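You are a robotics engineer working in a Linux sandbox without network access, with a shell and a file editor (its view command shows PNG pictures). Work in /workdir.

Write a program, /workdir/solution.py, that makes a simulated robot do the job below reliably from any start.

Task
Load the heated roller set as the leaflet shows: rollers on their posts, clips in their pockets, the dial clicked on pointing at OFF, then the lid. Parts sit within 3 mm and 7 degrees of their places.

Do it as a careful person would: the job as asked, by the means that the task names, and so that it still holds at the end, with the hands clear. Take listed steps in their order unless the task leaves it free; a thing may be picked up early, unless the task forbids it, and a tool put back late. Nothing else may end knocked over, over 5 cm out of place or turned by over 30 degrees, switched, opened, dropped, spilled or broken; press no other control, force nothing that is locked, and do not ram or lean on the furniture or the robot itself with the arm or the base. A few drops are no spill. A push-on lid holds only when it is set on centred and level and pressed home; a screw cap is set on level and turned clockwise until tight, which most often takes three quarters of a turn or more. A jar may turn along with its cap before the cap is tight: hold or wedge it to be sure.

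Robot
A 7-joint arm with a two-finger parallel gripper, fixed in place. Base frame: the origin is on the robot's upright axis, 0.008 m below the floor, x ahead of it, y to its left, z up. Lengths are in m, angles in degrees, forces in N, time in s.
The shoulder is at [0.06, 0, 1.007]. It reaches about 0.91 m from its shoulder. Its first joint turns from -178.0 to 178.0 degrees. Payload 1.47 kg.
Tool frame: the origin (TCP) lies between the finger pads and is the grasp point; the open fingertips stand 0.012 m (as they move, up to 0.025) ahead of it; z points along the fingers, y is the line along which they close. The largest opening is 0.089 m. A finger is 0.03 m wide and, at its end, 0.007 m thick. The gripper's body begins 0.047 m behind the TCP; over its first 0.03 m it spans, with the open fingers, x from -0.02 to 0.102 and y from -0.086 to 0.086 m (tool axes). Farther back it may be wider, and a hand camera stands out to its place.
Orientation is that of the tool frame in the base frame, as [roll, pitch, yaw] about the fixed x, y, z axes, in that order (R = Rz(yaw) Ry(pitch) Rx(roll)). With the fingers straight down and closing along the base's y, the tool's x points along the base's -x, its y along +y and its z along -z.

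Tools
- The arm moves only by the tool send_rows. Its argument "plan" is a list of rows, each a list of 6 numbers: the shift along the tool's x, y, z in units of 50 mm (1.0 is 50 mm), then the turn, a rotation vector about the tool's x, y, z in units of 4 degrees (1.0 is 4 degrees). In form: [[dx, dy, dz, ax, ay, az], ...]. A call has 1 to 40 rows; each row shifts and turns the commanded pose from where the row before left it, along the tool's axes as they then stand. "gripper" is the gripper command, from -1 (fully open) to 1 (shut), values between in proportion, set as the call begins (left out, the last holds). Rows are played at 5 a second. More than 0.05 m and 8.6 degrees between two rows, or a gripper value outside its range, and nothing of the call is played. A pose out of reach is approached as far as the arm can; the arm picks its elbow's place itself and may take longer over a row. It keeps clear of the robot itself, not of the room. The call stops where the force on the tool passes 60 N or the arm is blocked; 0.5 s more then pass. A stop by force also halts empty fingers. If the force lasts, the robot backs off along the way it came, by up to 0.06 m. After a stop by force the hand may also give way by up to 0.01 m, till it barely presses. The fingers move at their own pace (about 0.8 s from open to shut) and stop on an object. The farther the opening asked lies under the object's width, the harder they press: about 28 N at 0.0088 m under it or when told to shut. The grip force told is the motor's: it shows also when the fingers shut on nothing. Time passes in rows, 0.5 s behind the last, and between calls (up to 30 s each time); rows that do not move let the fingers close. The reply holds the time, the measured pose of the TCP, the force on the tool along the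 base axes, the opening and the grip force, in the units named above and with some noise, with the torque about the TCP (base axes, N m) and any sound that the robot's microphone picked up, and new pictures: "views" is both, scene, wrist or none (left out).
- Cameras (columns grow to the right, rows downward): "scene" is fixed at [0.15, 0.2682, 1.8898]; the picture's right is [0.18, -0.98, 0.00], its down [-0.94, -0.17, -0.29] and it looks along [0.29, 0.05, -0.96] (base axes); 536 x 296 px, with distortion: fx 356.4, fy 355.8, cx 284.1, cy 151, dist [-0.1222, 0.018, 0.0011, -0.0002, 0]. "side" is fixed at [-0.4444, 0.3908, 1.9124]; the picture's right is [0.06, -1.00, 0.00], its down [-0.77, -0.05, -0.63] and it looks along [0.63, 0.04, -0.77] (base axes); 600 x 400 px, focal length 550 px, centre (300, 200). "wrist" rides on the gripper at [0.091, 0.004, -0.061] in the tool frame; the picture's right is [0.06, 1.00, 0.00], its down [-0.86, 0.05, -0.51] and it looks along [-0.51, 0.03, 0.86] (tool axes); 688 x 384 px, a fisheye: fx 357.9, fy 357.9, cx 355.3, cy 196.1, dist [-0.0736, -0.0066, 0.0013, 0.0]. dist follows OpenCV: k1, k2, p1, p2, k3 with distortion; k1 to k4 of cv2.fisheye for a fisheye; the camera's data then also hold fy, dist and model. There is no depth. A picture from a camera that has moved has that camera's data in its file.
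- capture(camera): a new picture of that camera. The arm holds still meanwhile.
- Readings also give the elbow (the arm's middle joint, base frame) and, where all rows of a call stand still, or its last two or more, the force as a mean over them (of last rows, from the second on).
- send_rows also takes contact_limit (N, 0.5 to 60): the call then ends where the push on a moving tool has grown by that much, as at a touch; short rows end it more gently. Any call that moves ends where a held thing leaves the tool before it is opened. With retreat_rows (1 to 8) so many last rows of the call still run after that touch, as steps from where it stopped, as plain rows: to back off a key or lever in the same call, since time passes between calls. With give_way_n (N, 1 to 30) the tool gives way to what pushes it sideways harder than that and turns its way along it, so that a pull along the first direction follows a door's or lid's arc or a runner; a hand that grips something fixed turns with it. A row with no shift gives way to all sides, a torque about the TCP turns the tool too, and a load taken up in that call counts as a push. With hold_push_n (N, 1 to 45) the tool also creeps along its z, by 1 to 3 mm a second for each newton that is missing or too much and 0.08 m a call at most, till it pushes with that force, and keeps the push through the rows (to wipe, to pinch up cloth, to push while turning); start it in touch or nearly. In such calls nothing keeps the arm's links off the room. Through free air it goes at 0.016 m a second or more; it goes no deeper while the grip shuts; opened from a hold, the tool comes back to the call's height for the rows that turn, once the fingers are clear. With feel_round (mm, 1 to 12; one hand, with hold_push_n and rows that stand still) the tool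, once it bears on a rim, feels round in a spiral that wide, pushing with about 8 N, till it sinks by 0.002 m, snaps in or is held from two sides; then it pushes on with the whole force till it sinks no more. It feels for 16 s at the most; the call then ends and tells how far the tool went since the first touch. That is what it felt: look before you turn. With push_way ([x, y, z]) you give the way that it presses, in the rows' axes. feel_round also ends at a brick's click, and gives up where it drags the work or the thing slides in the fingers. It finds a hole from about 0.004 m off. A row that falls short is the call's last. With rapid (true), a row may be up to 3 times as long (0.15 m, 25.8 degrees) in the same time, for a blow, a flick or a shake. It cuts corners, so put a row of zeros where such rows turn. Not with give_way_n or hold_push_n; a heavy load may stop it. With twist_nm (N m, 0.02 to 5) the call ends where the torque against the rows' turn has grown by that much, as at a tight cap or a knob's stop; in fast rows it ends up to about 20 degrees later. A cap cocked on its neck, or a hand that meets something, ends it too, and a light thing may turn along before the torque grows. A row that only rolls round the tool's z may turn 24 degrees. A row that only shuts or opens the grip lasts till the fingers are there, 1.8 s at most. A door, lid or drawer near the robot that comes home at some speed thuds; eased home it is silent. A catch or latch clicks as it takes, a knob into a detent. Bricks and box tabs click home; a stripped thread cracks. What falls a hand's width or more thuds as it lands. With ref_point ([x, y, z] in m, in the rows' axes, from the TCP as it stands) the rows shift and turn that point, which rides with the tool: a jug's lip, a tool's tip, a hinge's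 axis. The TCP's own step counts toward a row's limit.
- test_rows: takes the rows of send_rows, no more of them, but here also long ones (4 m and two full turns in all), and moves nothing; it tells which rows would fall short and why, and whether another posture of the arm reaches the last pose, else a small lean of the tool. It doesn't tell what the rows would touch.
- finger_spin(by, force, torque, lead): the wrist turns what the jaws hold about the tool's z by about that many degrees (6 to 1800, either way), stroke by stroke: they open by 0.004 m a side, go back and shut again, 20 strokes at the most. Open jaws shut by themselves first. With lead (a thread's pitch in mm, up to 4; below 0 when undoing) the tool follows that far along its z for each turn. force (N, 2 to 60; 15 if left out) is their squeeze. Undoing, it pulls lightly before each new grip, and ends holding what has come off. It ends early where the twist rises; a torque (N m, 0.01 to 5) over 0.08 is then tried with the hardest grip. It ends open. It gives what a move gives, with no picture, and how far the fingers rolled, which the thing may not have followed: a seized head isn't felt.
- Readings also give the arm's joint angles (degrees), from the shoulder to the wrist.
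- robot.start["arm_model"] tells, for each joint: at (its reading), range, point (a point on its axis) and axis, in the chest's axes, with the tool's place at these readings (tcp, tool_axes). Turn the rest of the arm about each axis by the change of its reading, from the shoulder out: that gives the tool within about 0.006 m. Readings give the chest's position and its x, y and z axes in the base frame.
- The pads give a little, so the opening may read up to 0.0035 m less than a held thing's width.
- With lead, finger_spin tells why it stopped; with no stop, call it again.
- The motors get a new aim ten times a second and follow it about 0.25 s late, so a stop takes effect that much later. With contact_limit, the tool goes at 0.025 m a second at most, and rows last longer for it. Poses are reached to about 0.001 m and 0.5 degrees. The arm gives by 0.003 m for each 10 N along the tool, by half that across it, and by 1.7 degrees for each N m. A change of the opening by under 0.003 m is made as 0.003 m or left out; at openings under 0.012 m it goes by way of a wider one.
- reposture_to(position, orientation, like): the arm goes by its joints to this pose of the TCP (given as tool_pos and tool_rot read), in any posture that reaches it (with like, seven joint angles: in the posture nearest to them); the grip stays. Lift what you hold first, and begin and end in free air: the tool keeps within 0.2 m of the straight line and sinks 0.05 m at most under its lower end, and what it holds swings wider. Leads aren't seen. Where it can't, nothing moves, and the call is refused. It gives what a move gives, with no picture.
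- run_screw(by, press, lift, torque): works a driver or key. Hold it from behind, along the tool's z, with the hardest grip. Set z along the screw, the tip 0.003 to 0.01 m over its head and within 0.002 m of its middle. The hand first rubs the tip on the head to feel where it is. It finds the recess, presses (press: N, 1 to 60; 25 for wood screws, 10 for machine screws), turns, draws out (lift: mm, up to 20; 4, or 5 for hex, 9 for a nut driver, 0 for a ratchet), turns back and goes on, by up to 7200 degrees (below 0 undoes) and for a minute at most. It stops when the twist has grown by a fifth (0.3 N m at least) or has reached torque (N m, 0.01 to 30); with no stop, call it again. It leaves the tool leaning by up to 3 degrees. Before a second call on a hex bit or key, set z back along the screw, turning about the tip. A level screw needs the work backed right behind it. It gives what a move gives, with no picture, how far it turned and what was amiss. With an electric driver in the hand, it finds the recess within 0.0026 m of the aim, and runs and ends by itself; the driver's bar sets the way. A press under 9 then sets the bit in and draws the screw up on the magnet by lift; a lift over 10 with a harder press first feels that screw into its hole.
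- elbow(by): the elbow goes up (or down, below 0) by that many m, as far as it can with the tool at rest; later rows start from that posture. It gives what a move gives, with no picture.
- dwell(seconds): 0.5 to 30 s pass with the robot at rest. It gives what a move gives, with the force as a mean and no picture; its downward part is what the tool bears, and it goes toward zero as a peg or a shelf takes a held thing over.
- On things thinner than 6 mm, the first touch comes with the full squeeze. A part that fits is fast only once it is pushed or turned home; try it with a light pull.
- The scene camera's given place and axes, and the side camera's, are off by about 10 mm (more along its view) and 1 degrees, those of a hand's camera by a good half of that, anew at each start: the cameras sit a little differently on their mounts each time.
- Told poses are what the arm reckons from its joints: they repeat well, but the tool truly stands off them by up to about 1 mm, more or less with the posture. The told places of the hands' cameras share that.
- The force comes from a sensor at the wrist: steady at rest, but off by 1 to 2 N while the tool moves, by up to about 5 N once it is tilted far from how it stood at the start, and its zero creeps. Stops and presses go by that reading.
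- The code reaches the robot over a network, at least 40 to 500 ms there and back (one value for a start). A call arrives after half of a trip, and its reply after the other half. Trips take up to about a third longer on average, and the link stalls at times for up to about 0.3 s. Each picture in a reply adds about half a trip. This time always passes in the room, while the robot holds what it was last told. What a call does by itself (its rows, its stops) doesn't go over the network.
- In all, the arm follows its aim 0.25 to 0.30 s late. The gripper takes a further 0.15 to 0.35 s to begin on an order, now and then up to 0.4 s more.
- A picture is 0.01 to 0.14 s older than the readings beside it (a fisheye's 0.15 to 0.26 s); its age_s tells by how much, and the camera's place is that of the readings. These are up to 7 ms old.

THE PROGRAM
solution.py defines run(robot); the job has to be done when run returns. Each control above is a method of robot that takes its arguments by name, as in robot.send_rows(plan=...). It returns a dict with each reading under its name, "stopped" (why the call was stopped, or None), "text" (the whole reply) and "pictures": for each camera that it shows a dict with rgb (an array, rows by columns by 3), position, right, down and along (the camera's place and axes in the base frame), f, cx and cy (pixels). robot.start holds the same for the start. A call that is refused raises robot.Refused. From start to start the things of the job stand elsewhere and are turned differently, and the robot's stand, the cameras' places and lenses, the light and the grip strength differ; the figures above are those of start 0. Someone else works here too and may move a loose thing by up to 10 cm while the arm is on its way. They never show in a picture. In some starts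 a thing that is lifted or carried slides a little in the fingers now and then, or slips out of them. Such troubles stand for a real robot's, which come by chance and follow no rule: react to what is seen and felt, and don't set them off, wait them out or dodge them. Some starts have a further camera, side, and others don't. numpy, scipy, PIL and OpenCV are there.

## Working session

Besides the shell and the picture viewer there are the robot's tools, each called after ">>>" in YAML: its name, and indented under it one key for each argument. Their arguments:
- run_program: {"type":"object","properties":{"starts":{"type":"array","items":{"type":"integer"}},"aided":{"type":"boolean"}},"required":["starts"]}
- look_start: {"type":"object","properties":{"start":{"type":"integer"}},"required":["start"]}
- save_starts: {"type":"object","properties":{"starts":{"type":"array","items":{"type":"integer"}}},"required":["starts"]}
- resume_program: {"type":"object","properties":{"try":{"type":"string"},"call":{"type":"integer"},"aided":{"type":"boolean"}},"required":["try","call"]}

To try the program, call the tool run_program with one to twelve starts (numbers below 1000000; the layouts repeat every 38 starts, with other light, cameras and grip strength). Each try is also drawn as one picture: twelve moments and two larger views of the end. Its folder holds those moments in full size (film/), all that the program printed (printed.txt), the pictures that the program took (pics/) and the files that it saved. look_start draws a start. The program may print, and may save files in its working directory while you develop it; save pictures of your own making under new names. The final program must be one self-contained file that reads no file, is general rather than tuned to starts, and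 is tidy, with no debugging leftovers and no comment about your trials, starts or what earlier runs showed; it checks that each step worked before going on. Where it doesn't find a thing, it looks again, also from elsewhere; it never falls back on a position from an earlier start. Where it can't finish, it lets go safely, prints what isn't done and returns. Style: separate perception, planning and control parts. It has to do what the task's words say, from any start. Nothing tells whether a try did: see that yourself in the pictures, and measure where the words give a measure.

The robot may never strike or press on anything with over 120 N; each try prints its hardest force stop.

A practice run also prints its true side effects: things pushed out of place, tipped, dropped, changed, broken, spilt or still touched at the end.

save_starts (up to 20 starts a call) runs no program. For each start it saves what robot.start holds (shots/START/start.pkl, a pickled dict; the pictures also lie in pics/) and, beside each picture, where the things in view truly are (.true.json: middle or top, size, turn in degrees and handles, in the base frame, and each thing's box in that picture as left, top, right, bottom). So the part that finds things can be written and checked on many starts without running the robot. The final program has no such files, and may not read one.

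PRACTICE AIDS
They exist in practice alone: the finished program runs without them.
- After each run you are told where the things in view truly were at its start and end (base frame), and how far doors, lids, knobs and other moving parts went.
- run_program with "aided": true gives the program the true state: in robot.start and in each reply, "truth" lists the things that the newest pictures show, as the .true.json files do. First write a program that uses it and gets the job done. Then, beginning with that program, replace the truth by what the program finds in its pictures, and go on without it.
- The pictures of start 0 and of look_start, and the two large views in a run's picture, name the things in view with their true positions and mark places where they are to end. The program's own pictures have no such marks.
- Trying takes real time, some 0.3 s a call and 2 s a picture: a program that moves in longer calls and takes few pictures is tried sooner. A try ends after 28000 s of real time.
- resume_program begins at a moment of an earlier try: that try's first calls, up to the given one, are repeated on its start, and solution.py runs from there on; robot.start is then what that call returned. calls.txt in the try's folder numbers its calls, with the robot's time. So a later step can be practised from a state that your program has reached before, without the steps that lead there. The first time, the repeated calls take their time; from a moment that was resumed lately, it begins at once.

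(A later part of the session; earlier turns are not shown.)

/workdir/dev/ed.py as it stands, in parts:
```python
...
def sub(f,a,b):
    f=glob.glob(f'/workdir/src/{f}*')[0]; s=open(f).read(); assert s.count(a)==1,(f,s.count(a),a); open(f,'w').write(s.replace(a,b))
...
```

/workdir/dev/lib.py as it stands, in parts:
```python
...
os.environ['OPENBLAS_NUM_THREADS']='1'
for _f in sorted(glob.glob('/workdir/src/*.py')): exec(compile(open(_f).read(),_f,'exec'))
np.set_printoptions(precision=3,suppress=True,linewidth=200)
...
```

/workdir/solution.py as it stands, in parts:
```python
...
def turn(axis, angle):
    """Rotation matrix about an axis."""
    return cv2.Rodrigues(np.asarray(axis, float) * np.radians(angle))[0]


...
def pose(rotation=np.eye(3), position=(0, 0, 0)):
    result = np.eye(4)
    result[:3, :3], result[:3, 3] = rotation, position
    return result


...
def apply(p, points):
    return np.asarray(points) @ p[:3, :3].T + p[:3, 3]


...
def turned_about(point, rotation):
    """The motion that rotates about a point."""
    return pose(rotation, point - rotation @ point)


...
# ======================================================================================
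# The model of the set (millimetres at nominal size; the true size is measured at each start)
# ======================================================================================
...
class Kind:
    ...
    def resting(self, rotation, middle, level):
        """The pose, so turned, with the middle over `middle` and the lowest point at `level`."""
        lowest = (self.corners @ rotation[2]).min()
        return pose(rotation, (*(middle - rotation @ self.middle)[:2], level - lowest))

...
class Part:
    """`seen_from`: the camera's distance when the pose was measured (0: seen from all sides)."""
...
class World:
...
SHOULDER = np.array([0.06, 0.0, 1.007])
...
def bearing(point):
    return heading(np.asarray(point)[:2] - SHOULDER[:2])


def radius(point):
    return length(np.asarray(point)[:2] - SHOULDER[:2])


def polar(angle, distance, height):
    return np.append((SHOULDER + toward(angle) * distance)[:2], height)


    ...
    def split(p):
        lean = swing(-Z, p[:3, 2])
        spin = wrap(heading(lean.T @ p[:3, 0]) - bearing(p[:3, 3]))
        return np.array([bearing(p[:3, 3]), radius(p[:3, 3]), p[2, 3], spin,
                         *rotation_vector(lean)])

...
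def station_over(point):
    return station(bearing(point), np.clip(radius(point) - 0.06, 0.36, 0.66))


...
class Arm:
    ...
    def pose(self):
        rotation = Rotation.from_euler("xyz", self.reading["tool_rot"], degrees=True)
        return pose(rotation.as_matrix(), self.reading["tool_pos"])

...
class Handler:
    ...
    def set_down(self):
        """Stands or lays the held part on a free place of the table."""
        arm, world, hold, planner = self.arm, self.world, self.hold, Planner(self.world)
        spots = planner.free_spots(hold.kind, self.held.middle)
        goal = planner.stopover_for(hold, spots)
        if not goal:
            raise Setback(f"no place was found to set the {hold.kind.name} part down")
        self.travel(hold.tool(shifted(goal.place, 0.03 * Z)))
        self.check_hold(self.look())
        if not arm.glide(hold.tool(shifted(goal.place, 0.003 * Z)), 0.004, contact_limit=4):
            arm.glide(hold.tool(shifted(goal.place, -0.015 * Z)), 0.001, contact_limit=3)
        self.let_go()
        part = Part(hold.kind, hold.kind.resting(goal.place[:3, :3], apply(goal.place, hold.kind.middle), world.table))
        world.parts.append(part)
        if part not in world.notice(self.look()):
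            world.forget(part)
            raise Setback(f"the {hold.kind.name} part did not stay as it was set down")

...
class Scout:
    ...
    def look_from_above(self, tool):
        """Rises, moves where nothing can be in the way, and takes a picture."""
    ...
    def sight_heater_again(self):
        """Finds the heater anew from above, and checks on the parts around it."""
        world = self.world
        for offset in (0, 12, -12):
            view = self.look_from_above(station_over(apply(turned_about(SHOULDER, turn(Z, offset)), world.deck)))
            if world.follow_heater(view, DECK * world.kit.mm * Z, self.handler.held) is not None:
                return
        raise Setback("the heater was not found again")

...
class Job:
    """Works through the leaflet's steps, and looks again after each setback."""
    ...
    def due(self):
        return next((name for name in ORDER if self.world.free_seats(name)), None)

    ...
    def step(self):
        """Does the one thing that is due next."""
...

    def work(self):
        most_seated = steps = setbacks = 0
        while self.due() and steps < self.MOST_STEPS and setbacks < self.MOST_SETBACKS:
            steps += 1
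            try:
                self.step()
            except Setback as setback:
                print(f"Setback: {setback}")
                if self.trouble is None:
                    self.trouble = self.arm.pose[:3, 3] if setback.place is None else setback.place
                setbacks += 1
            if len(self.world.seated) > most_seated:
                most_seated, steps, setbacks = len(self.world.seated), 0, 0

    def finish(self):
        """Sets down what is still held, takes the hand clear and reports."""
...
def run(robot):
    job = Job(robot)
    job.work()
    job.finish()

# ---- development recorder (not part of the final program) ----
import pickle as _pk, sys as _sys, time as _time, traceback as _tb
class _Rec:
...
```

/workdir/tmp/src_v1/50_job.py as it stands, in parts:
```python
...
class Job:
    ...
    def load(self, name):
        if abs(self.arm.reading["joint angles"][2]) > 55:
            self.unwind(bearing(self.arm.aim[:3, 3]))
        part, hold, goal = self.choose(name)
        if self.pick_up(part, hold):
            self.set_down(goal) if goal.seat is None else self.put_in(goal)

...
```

```bash
cd /workdir && sed -n 291,560p src/25_world.py
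```

```text
            yield fitted(kind.shape, place, x=4, y=4, z=4, roll=3, pitch=2, yaw=2).pose


class World:
    """What the pictures so far tell about the table and the things on it."""

    def __init__(self):
        self.mount_error, self.table_hue = np.eye(4), None
        self.kit, self.table = Kit(0.975), ARM_FOOT
        self.heater = self.leaflet = self.leaflet_skin = self.worktop = None
        self.parts, self.hints, self.mirages = [], [], []

    @property
    def seated(self):
        return [part for part in self.parts if part.seat is not None]

    @property
    def loaded(self):
        return [(part.kind.name, part.seat) for part in self.seated]

    @property
    def deck(self):
        return apply(self.heater, DECK * self.kit.mm * Z)

    def loose(self, name=None):
        return [p for p in self.parts if p.seat is None and name in (None, p.kind.name)]

    def strays(self):
        """The loose parts that lie on top of other things, and the lid if it leans on them."""
        return [part for part in self.loose() if np.vstack(part.bodies)[:, 2].min() > self.table + 0.03
                or part.kind.name == "lid" and part.pose[2, 3] > self.table + 0.01]

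    def free_seats(self, name):
        return [n for n in range(len(self.kit.kinds[name].seats)) if (name, n) not in self.loaded]

    def missing(self):
        return [name for name in ORDER if len(self.loose(name)) < len(self.free_seats(name))]

    def forget(self, *parts):
        self.parts = [part for part in self.parts if part not in parts]

    def refute(self, *parts):
        """Forgets parts that are not as they seemed; one picture will hardly bring them back."""
        self.forget(*parts)
        self.mirages += parts

    def view(self, picture, tool, gap):
        return View(picture, tool, gap, self.mount_error, self.table_hue)

    def fixed_bodies(self):
        bodies = [apply(self.heater, c) for c in self.kit.heater().corners] + [self.leaflet]
        return bodies + [body for part in self.seated for body in part.bodies]

    def obstacles(self, but=()):
        """Points on the surfaces of all things that stand on the table."""
        return np.vstack([apply(self.heater, self.kit.heater_skin), self.leaflet_skin]
                         + [apply(p.pose, p.kind.skin) for p in self.parts if p not in but])

    def screens(self, held=None, but=None):
        """The bodies of the parts that may hide something."""
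        bodies = [part.bodies[-1] for part in self.parts + [held] if part not in (None, but)]
        return Solids.around(bodies + [self.leaflet])

    def measure(self, fits, views):
        """Takes the camera's mounting, the table's height and the set's size from the heater:
        first from the given fits, then from all views that show it."""
        for _ in range(2):
            fits = [fit for fit in fits if fit.support > 0.6]
            if len(fits) < 4:
                raise Setback("the heater did not show well enough")
            start = pose(turn(Z, heading(fits[0].pose[:3, 0])), fits[0].pose[:3, 3])
            mount_error, heater, size, miss = calibrate(fits, start)
            if miss > 0.7 or not 0.8 < size < 1.2:
                raise Setback("the views of the heater do not agree")
            self.mount_error, self.heater, self.table = mount_error, heater, heater[2, 3]
            self.kit = Kit(self.kit.scale * size)
            for view in views:
                view.pose = view.told @ mount_error
            freedom = Freedom.of(heater, x=12, y=12, z=4, yaw=1.5)
            fits = (fit_shape([view], self.kit.heater(), heater, freedom) for view in views)

    def chart(self, views):
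        """Finds the table's outline and the leaflet. Returns whether the leaflet was found."""
        self.worktop, self.leaflet = map_table(views, self.heater)
        if self.leaflet is not None:
            self.leaflet_skin = skin([self.leaflet], 0.01)
            self.leaflet_skin += 0.003 * unit(self.leaflet_skin - self.leaflet.mean(axis=0))
        return self.leaflet is not None

    def move_heater(self, fitted, anchor):
        """Adopts a fitted heater pose, made level about a point of the heater."""
        rotation = turn(Z, heading(fitted[:3, 0]))
        heater = pose(rotation, (*(apply(fitted, anchor) - rotation @ anchor)[:2], self.table))
        for part in self.seated:
            part.pose = heater @ inverse(self.heater) @ part.pose
        self.heater = heater

    def follow_heater(self, view, anchor, held=None):
        """Measures the heater anew, most exactly at `anchor`. Returns the fitted pose or None."""
        shape, screens = self.kit.heater(self.loaded), self.screens(held)

        def refined(guess):
            for ranges in (dict(x=7, y=7, yaw=3), dict(x=1.5, y=1.5, z=2, roll=0.3, pitch=0.3, yaw=0.7)):
                freedom = Freedom.of(guess @ pose(position=anchor), **ranges)
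                result = fit_shape([view], shape, guess, freedom, screens)
                guess = result.pose
            return result

        fit = refined(self.heater)
        if fit.support < 0.65:
            found = find_heater(view, self.kit, self.table, self.loaded, screens,
                                held.bodies[-1:] if held else (), self.heater)
            fit = best_fit([fit, refined(found.pose)])
        trace("heater", view, fit, self.heater)
        if fit.support < 0.5:
            return None
        self.move_heater(fit.pose, anchor)
        return fit.pose

    def recheck(self, sighting):
        """Measures the known loose parts anew. Returns those that show, and those that should."""
        view, shown, doubtful = sighting.view, [], []
        for part in sorted(self.loose(), key=lambda p: length(p.middle - view.eye)):
            distance = length(part.middle - view.eye)
            if distance < 0.7 and sighting.share_shown(part.kind, part.pose) > 0.6:
                fit = sighting.fit(part.kind, part.pose)
                if part.seen_from == 1.0:
                    trace("pick", view, fit, part.pose)
                if not is_sure(part.kind, fit):
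                    doubtful.append(part)
                    continue
                if distance < 1.2 * part.seen_from or length(fit.pose[:3, 3] - part.pose[:3, 3]) > 0.006:
                    part.pose, part.seen_from = fit.pose, distance
                shown.append(part)
            sighting.explain(part)
        self.forget(*(part for part in doubtful if length(part.middle - view.eye) < 0.55
                      and sighting.filling(part.kind, part.pose) < 0.3))
        return shown, doubtful

    def sighting(self, view):
        return Sighting(view, self.kit, self.table, self.worktop, self.fixed_bodies())

    def notice(self, view):
        """Brings the loose parts up to date with a picture and returns those that it shows.
        Places where something has the colour of a missing part are added to the hints."""
        sighting = self.sighting(view)
        shown, doubtful = self.recheck(sighting)
        for new in sighting.new_parts(self.missing() + [p.kind.name for p in doubtful], self.mirages):
            rivals = [p for p in self.loose()
                      if p.distance(new.middle) < 0.008 or p.kind.name == new.kind.name == "lid"]
            if all(p in doubtful and (p.kind is new.kind or new.seen_from < p.seen_from) for p in rivals):
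                self.forget(*rivals, *(p for p in self.loose() if new.distance(p.middle) < 0))
                self.parts.append(new)
                shown.append(new)
        for colour in {PAINTS[self.kit.kinds[name].paint][0] for name in self.missing()}:
            self.hints += [sighting.spot(pixels) for pixels in sighting.leftovers(colour, 200, 6000)]
        return shown

    def locate(self, views, middle, half):
        """Takes stock within `half` of a point: finds the parts there, however they lie."""
        shown = [part for view in views for part in self.recheck(self.sighting(view))[0]]
        self.forget(*(part for part in self.loose() if part.kind.name != "lid" and shown.count(part) < 2
                      and length((part.middle - middle)[:2]) < half - 0.03))
        self.adopt_seated(views, middle, half)
        for _ in range(4):
            inspection = Inspection(self, views, middle, half)
            kinds = [self.kit.kinds[name] for name in self.missing() if name != "lid"]
            kind, fit = max(((kind, inspection.find(kind)) for kind in kinds),
                            key=lambda pair: pair[1].support, default=(None, Fit(None)))
            if kind:
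                trace("locate", kind.name, apply(fit.pose, kind.middle), fit.pose[2, :3], fit.support)
            if not kind or fit.support < (0.75 if kind.is_round else 0.62):
                return
            self.parts.append(Part(kind, fit.pose, 0.0, self.seat_of(kind, fit.pose)))

    def locate_lid(self, views, middle):
        """Finds the lid near a point: on the table, leaning on something, or on the heater."""
        kind, screens = self.kit.kinds["lid"], self.screens()
        for view in views:
            self.notice(view)
        if "lid" not in self.missing():
            return
        guesses = list(Inspection(self, views, middle, 0.3, 0.22).lid_poses(kind))
        over_seat = shifted(self.heater @ kind.seats[0], 0.006 * Z)
        freedom = Freedom.of(over_seat @ pose(position=kind.middle), x=18, y=18, z=8, roll=7, pitch=4, yaw=7)
        guesses.append(fit_shape(views, kind.shape, over_seat, freedom).pose)
        fits = [fit_tilt(views, kind, guess, screens) for guess in guesses
                if sum(view.shows(apply(guess, kind.core)).mean() > 0.5 for view in views) > 1]
        fit = best_fit(fits + [Fit(over_seat)])
        trace("locate", kind.name, apply(fit.pose, kind.middle), fit.pose[2, :3], fit.support)
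        if is_sure(kind, fit):
            self.parts.append(Part(kind, fit.pose, 0.0, self.seat_of(kind, fit.pose)))

    def adopt_seated(self, views, middle, half):
        """Finds missing parts that sit in seats near a point which were thought to be free."""
        for kind in (self.kit.kinds[name] for name in self.missing() if name != "lid"):
            for seat in self.free_seats(kind.name):
                part = Part(kind, self.heater @ kind.seats[seat], seat=seat)
                if (length((part.middle - middle)[:2]) < half
                        and sum(self.fit_seated(view, part, part.pose) for view in views) > 1):
                    self.parts.append(part)

    def confirm_seated(self, view, parts):
        """Those of some seated parts that a picture shows sitting well."""
        anchor = apply(inverse(self.heater), np.mean([part.middle for part in parts], axis=0))
        fitted = self.follow_heater(view, anchor)
        return [part for part in parts if fitted is not None
                and self.fit_seated(view, part, fitted @ inverse(self.heater) @ part.pose)]

    def seat_of(self, kind, place):
        """The number of the free seat that a part in this pose sits in, or None."""
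        for seat in self.free_seats(kind.name):
            if sits_well(kind, inverse(self.heater @ kind.seats[seat]) @ place):
                return seat
        return None

    def fit_held(self, view, held):
        """Where the held part truly is between the fingers, or None if it does not show."""
        shape, screens = held.kind.shape, self.screens()
        frame, roll = view.tool @ pose(position=0.014 * Z), 4 * (held.kind.name == "clip")
        freedom = Freedom.of(frame, x=3, y=2, z=3, pitch=3, roll=roll)
        fit = fit_shape([view], shape, held.pose, freedom, screens, 0.5)
        trace("held", view, fit, held.pose)
        if fit.support < 0.9:
            wide = Freedom.of(frame, x=8, z=8, pitch=20, roll=3 * roll)
            rough = [fit_shape([view], shape, shifted(held.pose, -drop * Z), wide, screens, 0.5)
                     for drop in (0, 0.007, 0.014)]
            slid = best_fit(fit_shape([view], shape, r.pose, freedom, screens, 0.5) for r in rough)
            trace("slid", view, slid, held.pose)
            fit = slid if slid.support > fit.support + 0.06 else fit
        if fit.support < 0.78:
            return None
        if held.kind.name == "dial" and held.upright:
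            pointed = fit_pointer(view, held.kind, fit.pose, screens)
            trace("pointed", view, pointed, fit.pose)
            fit = pointed if is_sure(held.kind, pointed) else fit
        return fit.pose

    def fit_seated(self, view, part, place):
        """Whether a picture shows the part sitting well at its place on the heater."""
        kind = part.kind
        case = Solids(self.kit.heater().solids.planes[:2]).at(self.heater)
        screens = Solids.joined([self.screens(but=part), case])
        freedom = Freedom.of(place, x=7, y=7, yaw=0 if kind.is_round else 8)
        fit = fit_shape([view], kind.shape, place, freedom, screens, 0.3)
        if kind.name == "dial":
            fit = fit_pointer(view, kind, fit.pose, screens)
        elif kind.name == "lid":
            fit = fit_tilt([view], kind, fit.pose, screens)
        trace("seated", view, fit, place)
        least = 0.6 if kind.name == "lid" else 0.7
        return fit.support > least and sits_well(kind, inverse(place) @ fit.pose)


def sits_well(kind, offset):
    """Whether a part whose pose in the frame of its seat is `offset` counts as seated."""
    spin = min(abs(wrap(heading(offset[:3, 0]) - spin)) for spin in kind.spins)
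    shift = apply(offset, kind.middle) - kind.middle
    tilt = angle_between(offset[:3, 2], Z)
    return (length(shift[:2]) < 0.0028 and abs(shift[2]) < 0.004 and tilt < (0.6 if kind.name == "lid" else 6)
            and (spin < 5 or kind.name in ROLLER_RADII))
```

```bash
cd /workdir && cat src/30_reach.py src/35_plan.py
```

```text
# ======================================================================================
# Planning
# ======================================================================================

SHOULDER = np.array([0.06, 0.0, 1.007])
ARM_FOOT = SHOULDER[2] - 0.267
UPPER_ARM, FOREARM = 0.2977, 0.3512
UPPER_BEND, FOREARM_BEND = 10.16, 12.75
WRIST_BACK, WRIST_ASIDE = 0.2468, 0.076
FULL_GAP = 0.089
FINGERS_DOWN = turn(X, 180)


def bearing(point):
    return heading(np.asarray(point)[:2] - SHOULDER[:2])


def radius(point):
    return length(np.asarray(point)[:2] - SHOULDER[:2])


def polar(angle, distance, height):
    return np.append((SHOULDER + toward(angle) * distance)[:2], height)


def hand_axes(yaw, lean=0.0):
    """Fingers down with the camera's side toward `yaw`, then leaned toward that side."""
    return turn(Z, yaw) @ FINGERS_DOWN @ turn(Y, lean)


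def posture(tool):
    """Joint angles with the elbow straight up, and the distance from shoulder to wrist."""
    along, flange = tool[:3, 2], tool[:3, 3] - WRIST_BACK * tool[:3, 2] - SHOULDER
    forearm = toward(heading(flange))
    for _ in range(4):
        aside = unit(forearm - (forearm @ along) * along)
        wrist = flange - WRIST_ASIDE * aside
        span = length(wrist)
        rise = np.degrees(np.arcsin(wrist[2] / span))
        upper, lower = (
            np.degrees(np.arccos(np.clip((span ** 2 + a ** 2 - b ** 2) / (2 * span * a), -1, 1)))
            for a, b in ((UPPER_ARM, FOREARM), (FOREARM, UPPER_ARM)))
        out = toward(heading(wrist))
        across = np.cross(Z, out)
        forearm = turn(across, lower + FOREARM_BEND - rise) @ out
    hinge = np.cross(aside, along)
    joints = (heading(wrist), 90 - rise - upper - UPPER_BEND, 0.0,
              upper + lower + UPPER_BEND + FOREARM_BEND,
              heading([across @ hinge, np.cross(across, hinge) @ forearm]),
              angle_between(forearm, along),
              heading([aside @ tool[:3, 0], -aside @ tool[:3, 1]]))
    return np.array(joints), span


def interpolate(start, end, pace):
    """Poses from start to end that go round the robot and never wind the wrist past its stop."""
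    def split(p):
        lean = swing(-Z, p[:3, 2])
        spin = wrap(heading(lean.T @ p[:3, 0]) - bearing(p[:3, 3]))
        return np.array([bearing(p[:3, 3]), radius(p[:3, 3]), p[2, 3], spin,
                         *rotation_vector(lean)])

    def blend(share):
        c = a + (b - a) * share
        straight = start[:3, 3] + (end[:3, 3] - start[:3, 3]) * share
        return pose(turn(c[4:], 1.0) @ hand_axes(c[0] + c[3]),
                    polar(*c[:3]) if far else straight)

    a, b = split(start), split(end)
    far = length(end[:2, 3] - start[:2, 3]) > 0.1
    if abs(b[3] - a[3]) > 345:
        b[3] = a[3] + wrap(b[3] - a[3])
    trial = [blend(share) for share in np.linspace(0, 1, 9)]
    steps = [inverse(p) @ q for p, q in zip(trial, trial[1:])]
    rows = 8 * max(max(length(s[:3, 3]) / pace, length(rotation_vector(s[:3, :3])) / 7.5)
                   for s in steps)
    return [blend(share) for share in np.linspace(0, 1, int(rows) + 2)[1:]]


SPAN_LIMIT = 0.638
CRUISE = 0.128  # above the table, clear of everything but the leaflet
LOOKOUT = ARM_FOOT + 0.38  # a height that is clear of the leaflet, too
LEANS = (0, 10, -10, 20, -20, 30, -30, 40, -40, 50, -50, 60)


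@functools.cache
def hand_body(gap_mm, first=0):
    pieces = hand_pieces(gap_mm * MM)[first:]
    return Solids.around(pieces), np.vstack(pieces)


def strain(tool):
    """How awkward a pose is for the arm: 0 is easy, inf cannot be taken."""
    joints, span = posture(tool)
    if not 0.17 < span < SPAN_LIMIT or abs(joints[6]) > 150 or abs(joints[4]) > 100 or joints[5] < 10:
        return np.inf
    return (abs(joints[6]) / 200 + 1.5 * ramp(abs(joints[6]), 115, 150) + 2 * ramp(span, 0.62, 0.64)
            + ramp(-joints[5], -25, -10))


def within_reach(tool, span=SPAN_LIMIT + 0.003):
    """The pose, drawn toward the robot as far as the arm's length demands."""
    for _ in range(3):
        excess = posture(tool)[1] - span
        if excess <= 0:
            break
        tool = shifted(tool, -toward(bearing(tool[:3, 3])) * excess * 1.05)
    return tool


def is_near(a, b, distance, angle):
    step = inverse(a) @ b
    return bool(length(step[:3, 3]) < distance and length(rotation_vector(step[:3, :3])) < angle)


def station(angle, distance):
    """A pose high over the table from which the camera looks down."""
    return pose(hand_axes(angle, np.interp(distance, (0.42, 0.62), (20, 30))),
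                polar(angle, distance, LOOKOUT))


def station_over(point):
    return station(bearing(point), np.clip(radius(point) - 0.06, 0.36, 0.66))


def facing(camera, point, yaw, lean, distance):
    """The pose from which the camera (given in the tool frame) looks at a point."""
    axes = hand_axes(yaw, lean)
    return pose(axes, point - axes @ apply(camera, distance * Z))


def up_along_pads(line):
    """The steepest direction between finger pads that close along a line."""
    return unit(Z - line[2] * line)


@dataclass
class Hold:
    """A part in the fingers; `inside` is its pose in the tool frame."""
    kind: Kind
    grip: Grip
    inside: np.ndarray
    play: float = 0.016
    seat_tries: int = 0

    @property
    def pick_gap(self):
        return min(FULL_GAP, self.grip.width + self.play + 0.65 * MM * abs(self.grip.askew))

    @property
    def release_gap(self):
        return min(FULL_GAP, self.grip.width + (0.004 if self.kind.name == "clip" else 0.007))

    def part(self, tool):
        return Part(self.kind, tool @ self.inside)

    def tool(self, place):
        return place @ inverse(self.inside)

    def standoff(self, place):
        """The pose over a part from which the fingers go down around it."""
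        tool, top = self.tool(place), apply(place, self.kind.corners)[:, 2].max()
        tips = apply(tool, np.vstack(hand_pieces(self.pick_gap)[:2]))[:, 2].min()
        return shifted(tool, up_along_pads(tool[:3, 1]) * (top + 0.018 - tips))


@dataclass
class Goal:
    """Where a held part is to go: a seat (with the pose in the heater's frame) or the table."""
    place: np.ndarray
    seat: int = None
    cost: float = 0.0


class Planner:
    """Chooses grasps, places and ways that the arm can take and that keep clear of all else."""

    def __init__(self, world, kind=None, part=None):
        """Plans for moving a part of a kind. The fingers fit between seated clips."""
        clips = [p for p in world.seated if p.kind is kind and kind.name == "clip"]
        self.world, self.points = world, world.obstacles(but=[part, *clips])

    def clearance(self, tool, gap, hold=None):
        """The least distance from the hand, and from what it holds, to other things."""
        body, corners = hand_body(round(gap / MM))
        if hold:
            body = Solids.joined([body, hold.kind.bulk.at(hold.inside)])
            corners = np.vstack([corners, apply(hold.inside, hold.kind.corners)])
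        corners = apply(tool, corners)
        low, high = corners.min(axis=0) - 0.02, corners.max(axis=0) + 0.02
        near = self.points[((self.points > low) & (self.points < high)).all(axis=1)]
        return body.at(tool).distance(near).min(initial=0.02) if len(near) else 0.02

    @staticmethod
    def lowest(tool, gap, hold=None):
        corners = hand_body(round(gap / MM))[1]
        if hold:
            corners = np.vstack([corners, apply(hold.inside, hold.kind.corners)])
        return apply(tool, corners)[:, 2].min()

    def tightness(self, tool, gap, least, wanted):
        room = self.clearance(tool, gap)
        return np.inf if room < least else 4 * ramp(-room, -wanted, -least) ** 2

    @staticmethod
    def closing_lines(part, grip):
        axis = part.pose[:3, 2]
        if grip.axis is None and abs(axis[2]) > 0.8:
            yaws = bearing(part.middle) + np.arange(0, 360, 15)
            return [unit(np.cross(axis, toward(yaw))) for yaw in yaws]
        axes = part.pose[:3, :3] @ turn(Z, grip.askew)
        line = unit(np.cross(Z, axis)) if grip.axis is None else axes @ grip.axis
        return [line, -line] if abs(line[2]) < 0.72 else []

    def grasps(self, part, grip):
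        """Ways to take a grip on a part as it lies, each with a cost for how unusual it is."""
        floors = [pose(position=-self.world.table * Z)]
        if part.upright or part.kind.name == "lid":
            floors.append(shifted(inverse(part.pose), -grip.floor * Z))
        centre, palm = apply(part.pose, grip.height * Z), hand_body(round(grip.width / MM), 4)[0]
        for line, lean in itertools.product(self.closing_lines(part, grip), LEANS):
            down = -up_along_pads(line)
            axes = np.array([np.cross(line, down), line, down]).T @ turn(Y, lean)
            for aside in (0.0, 0.006, -0.006, 0.011, -0.011):
                tool = pose(axes, centre - axes @ (aside, 0, finger_reach(grip.width)))
                deepest = min(grip.depth, *((self.lowest(over, grip.width) - 0.002) / max(-over[2, 2], 0.1)
                                            for over in floors @ tool))
                for depth in [deepest] if part.upright or deepest < 0.005 else [deepest, 0.003]:
                    inside = inverse(tool @ pose(position=depth * Z)) @ part.pose
                    if depth > 0.002 and palm.distance(apply(inside, part.kind.corners)).min() > 0.002:
                        yield (abs(lean) / 15 + 150 * abs(aside) + 1 - depth / grip.depth + 3 * abs(line[2]),
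                               Hold(part.kind, grip, inside))

    def pick_cost(self, part, hold, shunned):
        """Rates a grasp for reach and room; narrows the fingers' play where room is short."""
        tool = hold.tool(part.pose)
        cost = max(strain(tool), strain(shifted(tool, 0.06 * Z)))
        for hold.play, extra in ((0.016, 0.0), (0.007, 2.0)) if cost < np.inf else ():
            extra += self.tightness(tool, hold.pick_gap, 0.0015, 0.012)
            if extra < np.inf:
                return cost + extra + 5 * sum(is_near(tool, other, 0.015, 25) for other in shunned)
        return np.inf

    def picks(self, part, grips, shunned):
        """The grasps that the arm can take, with their costs, best first."""
        order = itertools.count()
        queue = [(cost + 0.2 * rank + grip.cost, next(order), False, hold)
                 for rank, grip in enumerate(grips) for cost, hold in self.grasps(part, grip)]
        heapq.heapify(queue)
        while queue and queue[0][0] < np.inf:
            cost, number, rated, hold = heapq.heappop(queue)
            if rated:
                yield cost, hold
            else:
                heapq.heappush(queue, (cost + self.pick_cost(part, hold, shunned), number, True, hold))

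    def place_cost(self, hold, place, budget=np.inf):
        tool = hold.tool(place)
        cost = angle_between(tool[:3, 2], -Z) / 30
        if cost < budget:
            cost += max(strain(tool), strain(shifted(tool, (hold.kind.mouth + 0.02) * Z)))
        if cost >= budget:
            return np.inf
        return cost + self.tightness(shifted(tool, 0.004 * Z), hold.release_gap, 0.0, 0.004)

    def seat_for(self, hold, budget=np.inf):
        """The best free seat for a part held this way, or None. The camera must look down on it."""
        best, kind, up = None, hold.kind, hold.inside[:3, 2]
        if angle_between(up, turn(Y, -15) @ -Z) > 39:
            return None
        for seat, spin in itertools.product(self.world.free_seats(kind.name), kind.spins):
            place = kind.seats[seat] @ pose(turn(Z, spin))
            cost = self.place_cost(hold, self.world.heater @ place, budget)
            if cost < budget:
                best, budget = Goal(place, seat, cost), cost
        return best

    def free_spots(self, kind, near):
        """Roomy places on the table within easy reach."""
        spots = []
        for angle, distance in itertools.product(np.arange(-70, 71, 3), np.arange(0.4, 0.69, 0.02)):
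            spot = polar(bearing(self.world.deck) + angle, distance, self.world.table)
            edge = inside_by(self.world.worktop, spot)
            if edge > 0.05:
                room = min(length(self.points[::3, :2] - spot[:2]).min(), edge - 0.02) - kind.girth
                cost = length(spot - near) + 2 * max(0, distance - 0.6) - 12 * min(room, 0.07)
                spots.append((cost, spot))
        return [spot for _, spot in sorted(spots, key=lambda pair: pair[0])[:40:5]]

    def righting_cost(self, part):
        """How hard it is to reach a lying part from its top, as is needed to stand it up."""
        if abs(part.pose[2, 2]) > 0.9:
            return 0.0
        tools = [pose(hand_axes(heading(-lean * part.pose[:3, 2]), lean), part.middle + 0.02 * Z)
                 for lean in (-30, 60)]
        return min(8.0, *(max(strain(tool), strain(shifted(tool, 0.06 * Z)))
                          + self.tightness(tool, 0.06, 0.005, 0.02) for tool in tools))

    def stopover_for(self, hold, spots, budget=np.inf):
        """The best way to set a held part down on the table, as nearly upright as can be.
        It may fall a few millimetres where the fingers reach below it."""
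        best, kind, world = None, hold.kind, self.world
        for up in kind.rests_toward(-hold.inside[2]):
            rest = kind.resting(swing(up, Z), np.zeros(3), 0.0)
            fall = max(0.0, 0.0015 - self.lowest(hold.tool(rest), hold.grip.width))
            if fall > 0.005 or angle_between(hold.tool(rest)[:3, 2], -Z) > max(LEANS) + 6:
                continue
            for rank, spot in enumerate(spots):
                least = 20 * (1 - up[2]) + 500 * fall + rank / 2
                for spin in range(0, 360, 20) if least < budget else ():
                    place = pose(turn(Z, spin), spot + fall * Z) @ rest
                    cost = least + self.place_cost(hold, place, budget - least)
                    cost += self.righting_cost(Part(kind, place)) if cost < budget else 0
                    if (cost < budget and kind.bulk.at(place).distance(self.points).min() > 0.012
                            and min(inside_by(world.worktop, c) for c in apply(place, kind.corners)) > 0):
                        best, budget = Goal(place, None, cost), cost
        return best

    def transfer(self, part, direct, shunned):
        """The cheapest (cost, hold) that takes a part to a seat, or else to a stopover."""
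        kind, best, tried = part.kind, (np.inf, None), set()
        spots = [] if direct else self.free_spots(kind, part.middle)
        for cost, hold in self.picks(part, kind.grips[:1] if direct else kind.grips, shunned):
            if cost >= best[0] - 0.2 or direct and cost > 9:
                break
            form = hold.inside[:3, 2:] if kind.name in ROLLER_RADII else hold.inside
            form = (form.round(4) + 0.0).tobytes()
            if form not in tried:
                tried.add(form)
                budget = best[0] - cost
                goal = self.seat_for(hold, budget) if direct else self.stopover_for(hold, spots, budget)
                if goal:
                    hold.seat_tries = 2 * direct
                    best = cost + goal.cost, hold
        return best

    def raised(self, tool, height, gap, hold=None):
        return shifted(tool, Z * max(0.0, self.world.table + height - self.lowest(tool, gap, hold)))

    def route(self, start, end, gap, hold=None):
        """Poses, one for each row, that rise from start and cross over all things to above end."""
        def drawn_in(tool, by):
            return shifted(tool, -np.clip(radius(tool[:3, 3]) - 0.33, 0, by) * toward(bearing(tool[:3, 3])))

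        best = -np.inf, None
        for height, inward in ((CRUISE, 0), (CRUISE + 0.07, 0), (CRUISE, 0.1), (0.22, 0.12), (0.33, 0.1)):
            first, last = (self.raised(tool, height, gap, hold) for tool in (start, end))
            stops = [first, drawn_in(first, inward), drawn_in(last, inward), last]
            across = [within_reach(p) for a, b in zip(stops, stops[1:]) if not np.allclose(a, b)
                      for p in interpolate(a, b, 0.03 if hold else 0.04)]
            room = min([self.clearance(p, gap, hold) for p in across], default=0.02)
            if room > best[0]:
                over = self.raised(end, CRUISE - 0.014, gap, hold)
                up, down = ([within_reach(p) for p in interpolate(*ends, 0.02)]
                            for ends in ((start, first), (last, over)))
                best = room, up + up[-1:] + across + across[-1:] + down
            if room > 0.012:
                break
        if best[0] < 0.002:
            raise Setback("no free way was found")
        return best[1]

    def vantages(self, camera, spot, count=4):
        """Poses from which the camera sees a spot from as different sides as it can."""
        options, leaflet = [], Solids.around([self.world.leaflet])
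        for yaw, lean in itertools.product(range(-140, 141, 20), (0, 15, 30, 45)):
            tool = self.raised(facing(camera, spot, bearing(spot) + yaw, lean, 0.25), CRUISE, FULL_GAP)
            tool = within_reach(tool, SPAN_LIMIT - 0.005)
            eye = tool @ camera
            if (strain(tool) < np.inf and angle_between(spot - eye[:3, 3], eye[:3, 2]) < 18
                    and leaflet.entries(eye[:3, 3], spot[None]).min() > 0.8
                    and self.clearance(tool, FULL_GAP) > 0.015):
                options.append((tool, unit(spot - eye[:3, 3])))
        sights = np.array([sight for _, sight in options]).reshape(-1, 3)
        chosen, apart = set(), 2 - sights[:, 2]
        while len(chosen) < min(count, len(options)):
            chosen.add(apart.argmax())
            apart = np.minimum(apart, length(sights - sights[apart.argmax()]))
        return [options[number][0] for number in sorted(chosen)]

    def press_pose(self, part):
        """The pose in which the tips of the shut fingers stand on a part."""
        top = apply(part.pose, (part.kind.height + finger_reach(0.0)) * Z)
        return min((pose(hand_axes(yaw), top) for yaw in range(0, 360, 15)),
                   key=lambda tool: strain(tool) + self.tightness(tool, 0.0, 0.0, 0.015))


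def next_pick(world, name, shunned):
    """The part to take next and how to hold it. Parts that have fallen on top of other things
    come first, then those of the named kind: to a seat, or else to a stopover on the table. If
    none of them can be taken, a part that is in their way goes. `shunned` grasps have failed."""
    strays = world.strays()
    parts = sorted(strays or world.loose(name), key=lambda p: (not p.upright, -radius(p.middle)))
    gaps = {other: min(other.distance(part.middle) for part in parts)
            for other in world.parts if parts and other not in parts and (strays or other.seat is None)}
    in_the_way = sorted((other for other in gaps if gaps[other] < 0.05), key=gaps.get)
    for candidates, direct in (([p for p in parts if p.kind.name == name], True), (parts, False),
                               (in_the_way, False)):
        best = np.inf, None, None
        for part in candidates:
            if best[0] > 4:
                cost, hold = Planner(world, part.kind, part).transfer(part, direct, shunned)
                best = min(best, (cost, part, hold), key=lambda option: option[0])
        if best[1]:
            trace("choose", best[1].kind.name, best[0], best[1].middle, direct)
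            return best[1:]
    return None, None
```

```bash
cd /workdir && cat > dev/mkfinal.py <<'EOF'
import glob, re, ast, sys
text = "".join(open(f).read() for f in sorted(glob.glob("/workdir/src/*.py")))
lines, out = text.split("\n"), []
for line in lines:
    if re.match(r"\s*trace\(", line):
        assert line.rstrip().endswith(")"), line
        continue
    out.append(line)
# guards left without a body
res = []
for i, line in enumerate(out):
    if re.match(r"\s*if .*:$", line):
        ind = len(line) - len(line.lstrip())
        nxt = out[i + 1]
        if len(nxt) - len(nxt.lstrip()) <= ind:
            print("dropped guard:", line.strip())
            continue
    res.append(line)
text = "\n".join(res).rstrip() + "\n"
text = re.sub(r"\n{4,}", "\n\n\n", text)
text = re.sub(r"([^\n])\n{1,2}(# ={20,}\n# [A-Z])", r"\1\n\n\n\2", text)
assert "trace" not in text
tree = ast.parse(text)
open("/workdir/solution.py", "w").write(text)
# unused names
defs = []
for node in ast.walk(tree):
    if isinstance(node, (ast.FunctionDef, ast.ClassDef)):
        defs.append(node.name)
for node in tree.body:
    if isinstance(node, ast.Assign):
        for t in node.targets:
            defs += [n.id for n in ast.walk(t) if isinstance(n, ast.Name)]
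    if isinstance(node, (ast.Import, ast.ImportFrom)):
        defs += [a.asname or a.name for a in node.names]
used = [n.id for n in ast.walk(tree) if isinstance(n, ast.Name) and isinstance(n.ctx, ast.Load)]
used += [n.attr for n in ast.walk(tree) if isinstance(n, ast.Attribute) and isinstance(n.ctx, ast.Load)]
print("unused:", [d for d in defs if d not in used and not d.startswith("__")])
stored = {n.attr for n in ast.walk(tree) if isinstance(n, ast.Attribute) and isinstance(n.ctx, ast.Store)}
print("attrs never read:", [a for a in stored if a not in used])
for f in ast.walk(tree):
    if isinstance(f, ast.FunctionDef):
        st = {n.id for n in ast.walk(f) if isinstance(n, ast.Name) and isinstance(n.ctx, ast.Store)}
        st |= {a.arg for a in f.args.args}
        ld = {n.id for n in ast.walk(f) if isinstance(n, ast.Name) and isinstance(n.ctx, ast.Load)}
        un = st - ld - {"_", "self", "cls"}
        if un:
            print("unused local in", f.name, un)
L = text.split("\n")
print(len(L), "lines; over 110:", [(i + 1, len(l)) for i, l in enumerate(L) if len(l) > 110])
print("over 100:", sum(len(l) > 100 for l in L))
EOF
python dev/mkfinal.py && python -m py_compile solution.py; cat dev/hook.py | head -80
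```

```text
dropped guard: if part.seen_from == 1.0:
dropped guard: if kind:
unused: ['run']
attrs never read: []
2366 lines; over 110: [(2026, 119), (2218, 113)]
over 100: 57

# ---- development recorder (not part of the final program) ----
import pickle as _pk, sys as _sys, time as _time, traceback as _tb
class _Rec:
    def __init__(s, robot):
        s._r=robot; s.start=robot.start; s.Refused=robot.Refused; s.n=0; s.last=robot.start
    def __getattr__(s,name):
        f=getattr(s._r,name)
        def call(**kw):
            s.n+=1
            if s.n>1300: raise SystemError('dev call cap')
            try: r=f(**kw)
            except s.Refused as e:
                print(f'  #{s.n} {name} REFUSED {e}'); raise
            if 'tool_pos' in r:
                s.last=r
                o={k:(round(v,2) if isinstance(v,float) else v) for k,v in kw.items() if k not in('plan','position','orientation','like','push_way')}
                extra={k:v for k,v in r.items() if k not in ('stopped','text','time','tool_pos','tool_rot','wrist_force','mean force','torque','finger_gap','grasp_force','joint angles','elbow','chest position','chest axes','pictures','truth',"joints allow a turn about the tool's z of")}
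                print(f"  #{s.n} t={r['time']} {name[:4]}{len(kw.get('plan',[]))} {o or ''} p={r['tool_pos']} r={r['tool_rot']} F={r.get('mean force',r['wrist_force'])} gap={r['finger_gap']} g={r['grasp_force']} q={[round(x) for x in r['joint angles']]} {(r['stopped'] or '')[:70]} {({k:v for k,v in extra.items() if not k.startswith('stopped in')}) or ''}")
            elif name=='test_rows':
                if 'every row' not in r['text']: print(f'  #{s.n} test',r['text'][:200])
            if r.get('pictures'):
                print(f'  #{s.n} picture',list(r['pictures']))
                _pk.dump(({k:v for k,v in s.last.items() if k!='pictures'},r),open(f'p{s.n:04d}.pkl','wb'))
            return r
        return call
_run=run
def run(robot):
    global _REC
    out=_sys.stdout; _sys.stdout=open('log.txt','w',buffering=1); t=_time.process_time()
    np.set_printoptions(precision=4,suppress=True,linewidth=200)
    _REC=_Rec(robot)
    try: _run(_REC)
    except Exception:
        _tb.print_exc(file=_sys.stdout); raise
    finally:
        _sys.stdout.close(); _sys.stdout=out
        print(''.join([l[:160] for l in open('log.txt') if not l.startswith(' ')][-3:]),'cpu',round(_time.process_time()-t))
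def trace(tag,*a):
    r=lambda x:np.round(x,2)
    if tag=='survey':
        w=a[0]; print('survey',w.heater[:3,3],round(heading(w.heater[:3,0]),1),round(w.kit.scale,4),len(w.parts),w.missing())
        _pk.dump((w.mount_error,w.heater,w.kit.scale,w.table_hue,w.worktop,w.leaflet),open('cal.pkl','wb'))
        for p in w.parts: print(' part',p.kind.name,p.middle,round(radius(p.middle),2),p.upright)
    elif a and isinstance(a[0],View):
        v,f,g=a; d=v.tool[:3,:3].T@(f.pose[:3,3]-g[:3,3])/MM; e=v.tool[:3,:3].T@rotation_vector(f.pose[:3,:3]@g[:3,:3].T)
        print(f' {tag} #{_REC.n} s={f.support:.2f} d={r(d)} e={r(e)}')
        if f.probes is not None:
            o,q=f.probes.edges(); _pk.dump((f.pose,g,f.support,f.probes.pixels,o,q),open(f'f{_REC.n:04d}_{tag}.pkl','wb'))
    else: print(('   ' if tag=='miss' else ' ')+tag,*[r(x) if isinstance(x,(float,np.ndarray)) else x for x in a])

def _state(h):
    w=h.world; d=h.hold
    return dict(camera=h.arm.camera,mount_error=w.mount_error,table_hue=w.table_hue,scale=w.kit.scale,table=w.table,heater=w.heater,leaflet=w.leaflet,leaflet_skin=w.leaflet_skin,worktop=w.worktop,
      parts=[(p.kind.name,p.pose,p.seen_from,p.seat) for p in w.parts],hold=d and (d.kind.name,[g is d.grip for g in d.kind.grips].index(True),d.inside,d.play,d.seat_tries),aim=h.arm.aim)
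_look=Handler.look
def _look2(self):
    v=_look(self); _pk.dump(_state(self),open(f'w{_REC.n:04d}.pkl','wb')); return v
Handler.look=_look2
_step=Job.step
def _step2(self):
    _pk.dump(dict(_state(self.handler),job=dict(verified=self.verified,clicked=self.clicked,trouble=self.trouble)),open(f's{_REC.n:04d}.pkl','wb'))
    print(f' step s{_REC.n:04d} cpu={_time.process_time():.0f}',self.due()); return _step(self)
Job.step=_step2
_inspect=Scout.inspect
def _inspect2(self,spot,half):
    print(' inspect',spot,half); return _inspect(self,spot,half)
Scout.inspect=_inspect2
```

```bash
cd /workdir && cp -r src tmp/src_v4 && cat dev/ed.py && python - <<'EOF'
exec(open('dev/ed.py').read())
sub('10','(millimetres at nominal size; the true size is measured at each start)','(millimetres at nominal size; the true size is measured in the pictures)')
sub('40','''        part = Part(hold.kind, hold.kind.resting(goal.place[:3, :3], apply(goal.place, hold.kind.middle), world.table))
''','''        middle = apply(goal.place, hold.kind.middle)
        part = Part(hold.kind, hold.kind.resting(goal.place[:3, :3], middle, world.table))
''')
sub('50','''            view = self.look_from_above(station_over(apply(turned_about(SHOULDER, turn(Z, offset)), world.deck)))
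''','''            spot = polar(bearing(world.deck) + offset, radius(world.deck), world.table)
            view = self.look_from_above(station_over(spot))
''')
sub('50','''    def work(self):
        most_seated = steps = setbacks = 0
        while self.due() and steps < self.MOST_STEPS and setbacks < self.MOST_SETBACKS:
            steps += 1
            try:
                self.step()
            except Setback as setback:
                print(f"Setback: {setback}")
                if self.trouble is None:
                    self.trouble = self.arm.pose[:3, 3] if setback.place is None else setback.place
                setbacks += 1
''','''    def attempt_step(self):
        """Returns whether the next step worked out; if not, notes where to look first."""
        try:
            self.step()
            return True
        except Setback as setback:
            reason, place = setback, setback.place
        except ValueError as fault:
            reason, place = f"the pictures made no sense ({fault})", None
        print(f"Setback: {reason}")
        if self.trouble is None:
            self.trouble = self.arm.pose[:3, 3] if place is None else place
        return False

    def work(self):
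        most_seated = steps = setbacks = 0
        while self.due() and steps < self.MOST_STEPS and setbacks < self.MOST_SETBACKS:
            steps += 1
            setbacks += not self.attempt_step()
''')
sub('50','''    job = Job(robot)
    job.work()
    job.finish()
''','''    job = Job(robot)
    try:
        job.work()
    finally:
        job.finish()
''')
EOF
python dev/mkfinal.py && python -m py_compile solution.py && grep -n "^# ==" -B3 -A3 solution.py | grep -v "^--" | head -70; grep -n "^@dataclass(eq=False)" -B4 -A1 solution.py; grep -n "^SPAN_LIMIT" -B4 -A1 solution.py
```

```text
import glob
def sub(f,a,b):
    f=glob.glob(f'/workdir/src/{f}*')[0]; s=open(f).read(); assert s.count(a)==1,(f,s.count(a),a); open(f,'w').write(s.replace(a,b))
def between(f,a,b,new):
    f=glob.glob(f'/workdir/src/{f}*')[0]; s=open(f).read(); assert s.count(a)==1,(f,s.count(a),a); i=s.index(a); j=s.index(b,i+len(a)) if b else len(s); open(f,'w').write(s[:i]+new+s[j:])
dropped guard: if part.seen_from == 1.0:
dropped guard: if kind:
unused: ['run']
attrs never read: []
2378 lines; over 110: []
over 100: 55
26-        self.place = place
27-
28-
29:# ======================================================================================
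30-# Geometry
31:# ======================================================================================
32-
33-MM = 0.001
34-X, Y, Z = np.eye(3)
108-    return np.clip((value - low) / (high - low), 0, 1)
109-
110-
111:# ======================================================================================
112-# The model of the set (millimetres at nominal size; the true size is measured in the pictures)
113:# ======================================================================================
114-
115-ROLLER_RADII = {"large": 18.0, "medium": 14.0, "small": 11.0}
116-ROLLER_PAINTS = {"large": "yellow", "medium": "blue", "small": "pink"}
437-    return [piece * MM for piece in pairs + [links, palm, camera, wrist]]
438-
439-
440:# ======================================================================================
441-# Perception
442:# ======================================================================================
443-
444-# For each paint: the colour map that shows it, and whether it is lighter (1) or darker (-1)
445-# than other things of the same hue.
1403-            and (spin < 5 or kind.name in ROLLER_RADII))
1404-
1405-
1406:# ======================================================================================
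1407-# Planning
1408:# ======================================================================================
1409-
1410-SHOULDER = np.array([0.06, 0.0, 1.007])
1411-ARM_FOOT = SHOULDER[2] - 0.267
1811-    return None, None
1812-
1813-
1814:# ======================================================================================
1815-# Control
1816:# ======================================================================================
1817-
1818-# Where a part is tried in turn (mm along and across its seat) when it bears on the rim.
1819-NUDGES = {"clip": [(0, 0), (1.2, 0), (-1.2, 0), (0, 0.9), (0, -0.9)],
2135-        return any("snap" in sound or "click" in sound for sound in self.arm.sounds)
2136-
2137-
2138:# ======================================================================================
2139-# The job
2140:# ======================================================================================
2141-
2142-# Lookouts over the table: degrees from the heater's bearing, and distance from the shoulder.
2143-NEAR_STATIONS = ((38, 0.44), (30, 0.64), (0, 0.6), (-36, 0.62), (-30, 0.42))
860-    solution = least_squares(misses, np.zeros(11), loss="soft_l1", f_scale=0.7)
861-    return (*unpack(solution.x), float(np.median(np.abs(solution.fun))))
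862-
863-
864:@dataclass(eq=False)
865-class Part:
1481-                   for s in steps)
1482-    return [blend(share) for share in np.linspace(0, 1, int(rows) + 2)[1:]]
1483-
1484-
1485:SPAN_LIMIT = 0.638
1486-CRUISE = 0.128  # above the table, clear of everything but the leaflet
```

```bash
cd /workdir && python - <<'EOF'
import glob,pickle,collections
c=collections.Counter()
for f in glob.glob('shots/*/start.pkl'):
    s=pickle.load(open(f,'rb')); c[(tuple(s['chest position']),tuple(sorted(s['pictures'])))]+=1
print(c)
EOF
cp solution.py tmp/final_v1.py
```

```text
Counter({((-0.0, -0.0, 1.007), ('scene', 'side', 'wrist')): 7, ((-0.0, 0.0001, 1.007), ('scene', 'side', 'wrist')): 5, ((-0.0001, 0.0, 1.007), ('scene', 'side', 'wrist')): 3, ((-0.0001, -0.0001, 1.007), ('scene', 'side', 'wrist')): 3, ((-0.0001, 0.0, 1.0072), ('scene', 'side', 'wrist')): 2, ((0.0001, 0.0001, 1.0071), ('scene', 'side', 'wrist')): 2, ((0.0001, -0.0, 1.0071), ('scene', 'side', 'wrist')): 2, ((0.0001, 0.0, 1.007), ('scene', 'side', 'wrist')): 2, ((-0.0001, 0.0001, 1.007), ('scene', 'side', 'wrist')): 1, ((0.0001, -0.0002, 1.0068), ('scene', 'side', 'wrist')): 1, ((-0.0001, 0.0001, 1.0071), ('scene', 'side', 'wrist')): 1, ((0.0003, -0.0002, 1.0069), ('scene', 'side', 'wrist')): 1, ((0.0003, 0.0, 1.0071), ('scene', 'side', 'wrist')): 1, ((0.0001, 0.0, 1.0072), ('scene', 'side', 'wrist')): 1, ((-0.0, -0.0001, 1.0068), ('scene', 'side', 'wrist')): 1, ((-0.0, 0.0, 1.0071), ('scene', 'side', 'wrist')): 1, ((-0.0002, 0.0001, 1.007), ('scene', 'side', 'wrist')): 1, ((-0.0001, 0.0002, 1.007), ('scene', 'side', 'wrist')): 1, ((-0.0, 0.0002, 1.007), ('scene', 'side', 'wrist')): 1, ((0.0001, 0.0001, 1.007), ('scene', 'side', 'wrist')): 1, ((0.0002, 0.0001, 1.0071), ('scene', 'side', 'wrist')): 1, ((-0.0001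, -0.0002, 1.007), ('scene', 'side', 'wrist')): 1, ((0.0, 0.0003, 1.0069), ('scene', 'side', 'wrist')): 1, ((-0.0, -0.0001, 1.0069), ('scene', 'side', 'wrist')): 1, ((0.0, 0.0, 1.0072), ('scene', 'side', 'wrist')): 1, ((0.0, -0.0001, 1.007), ('scene', 'side', 'wrist')): 1})
```

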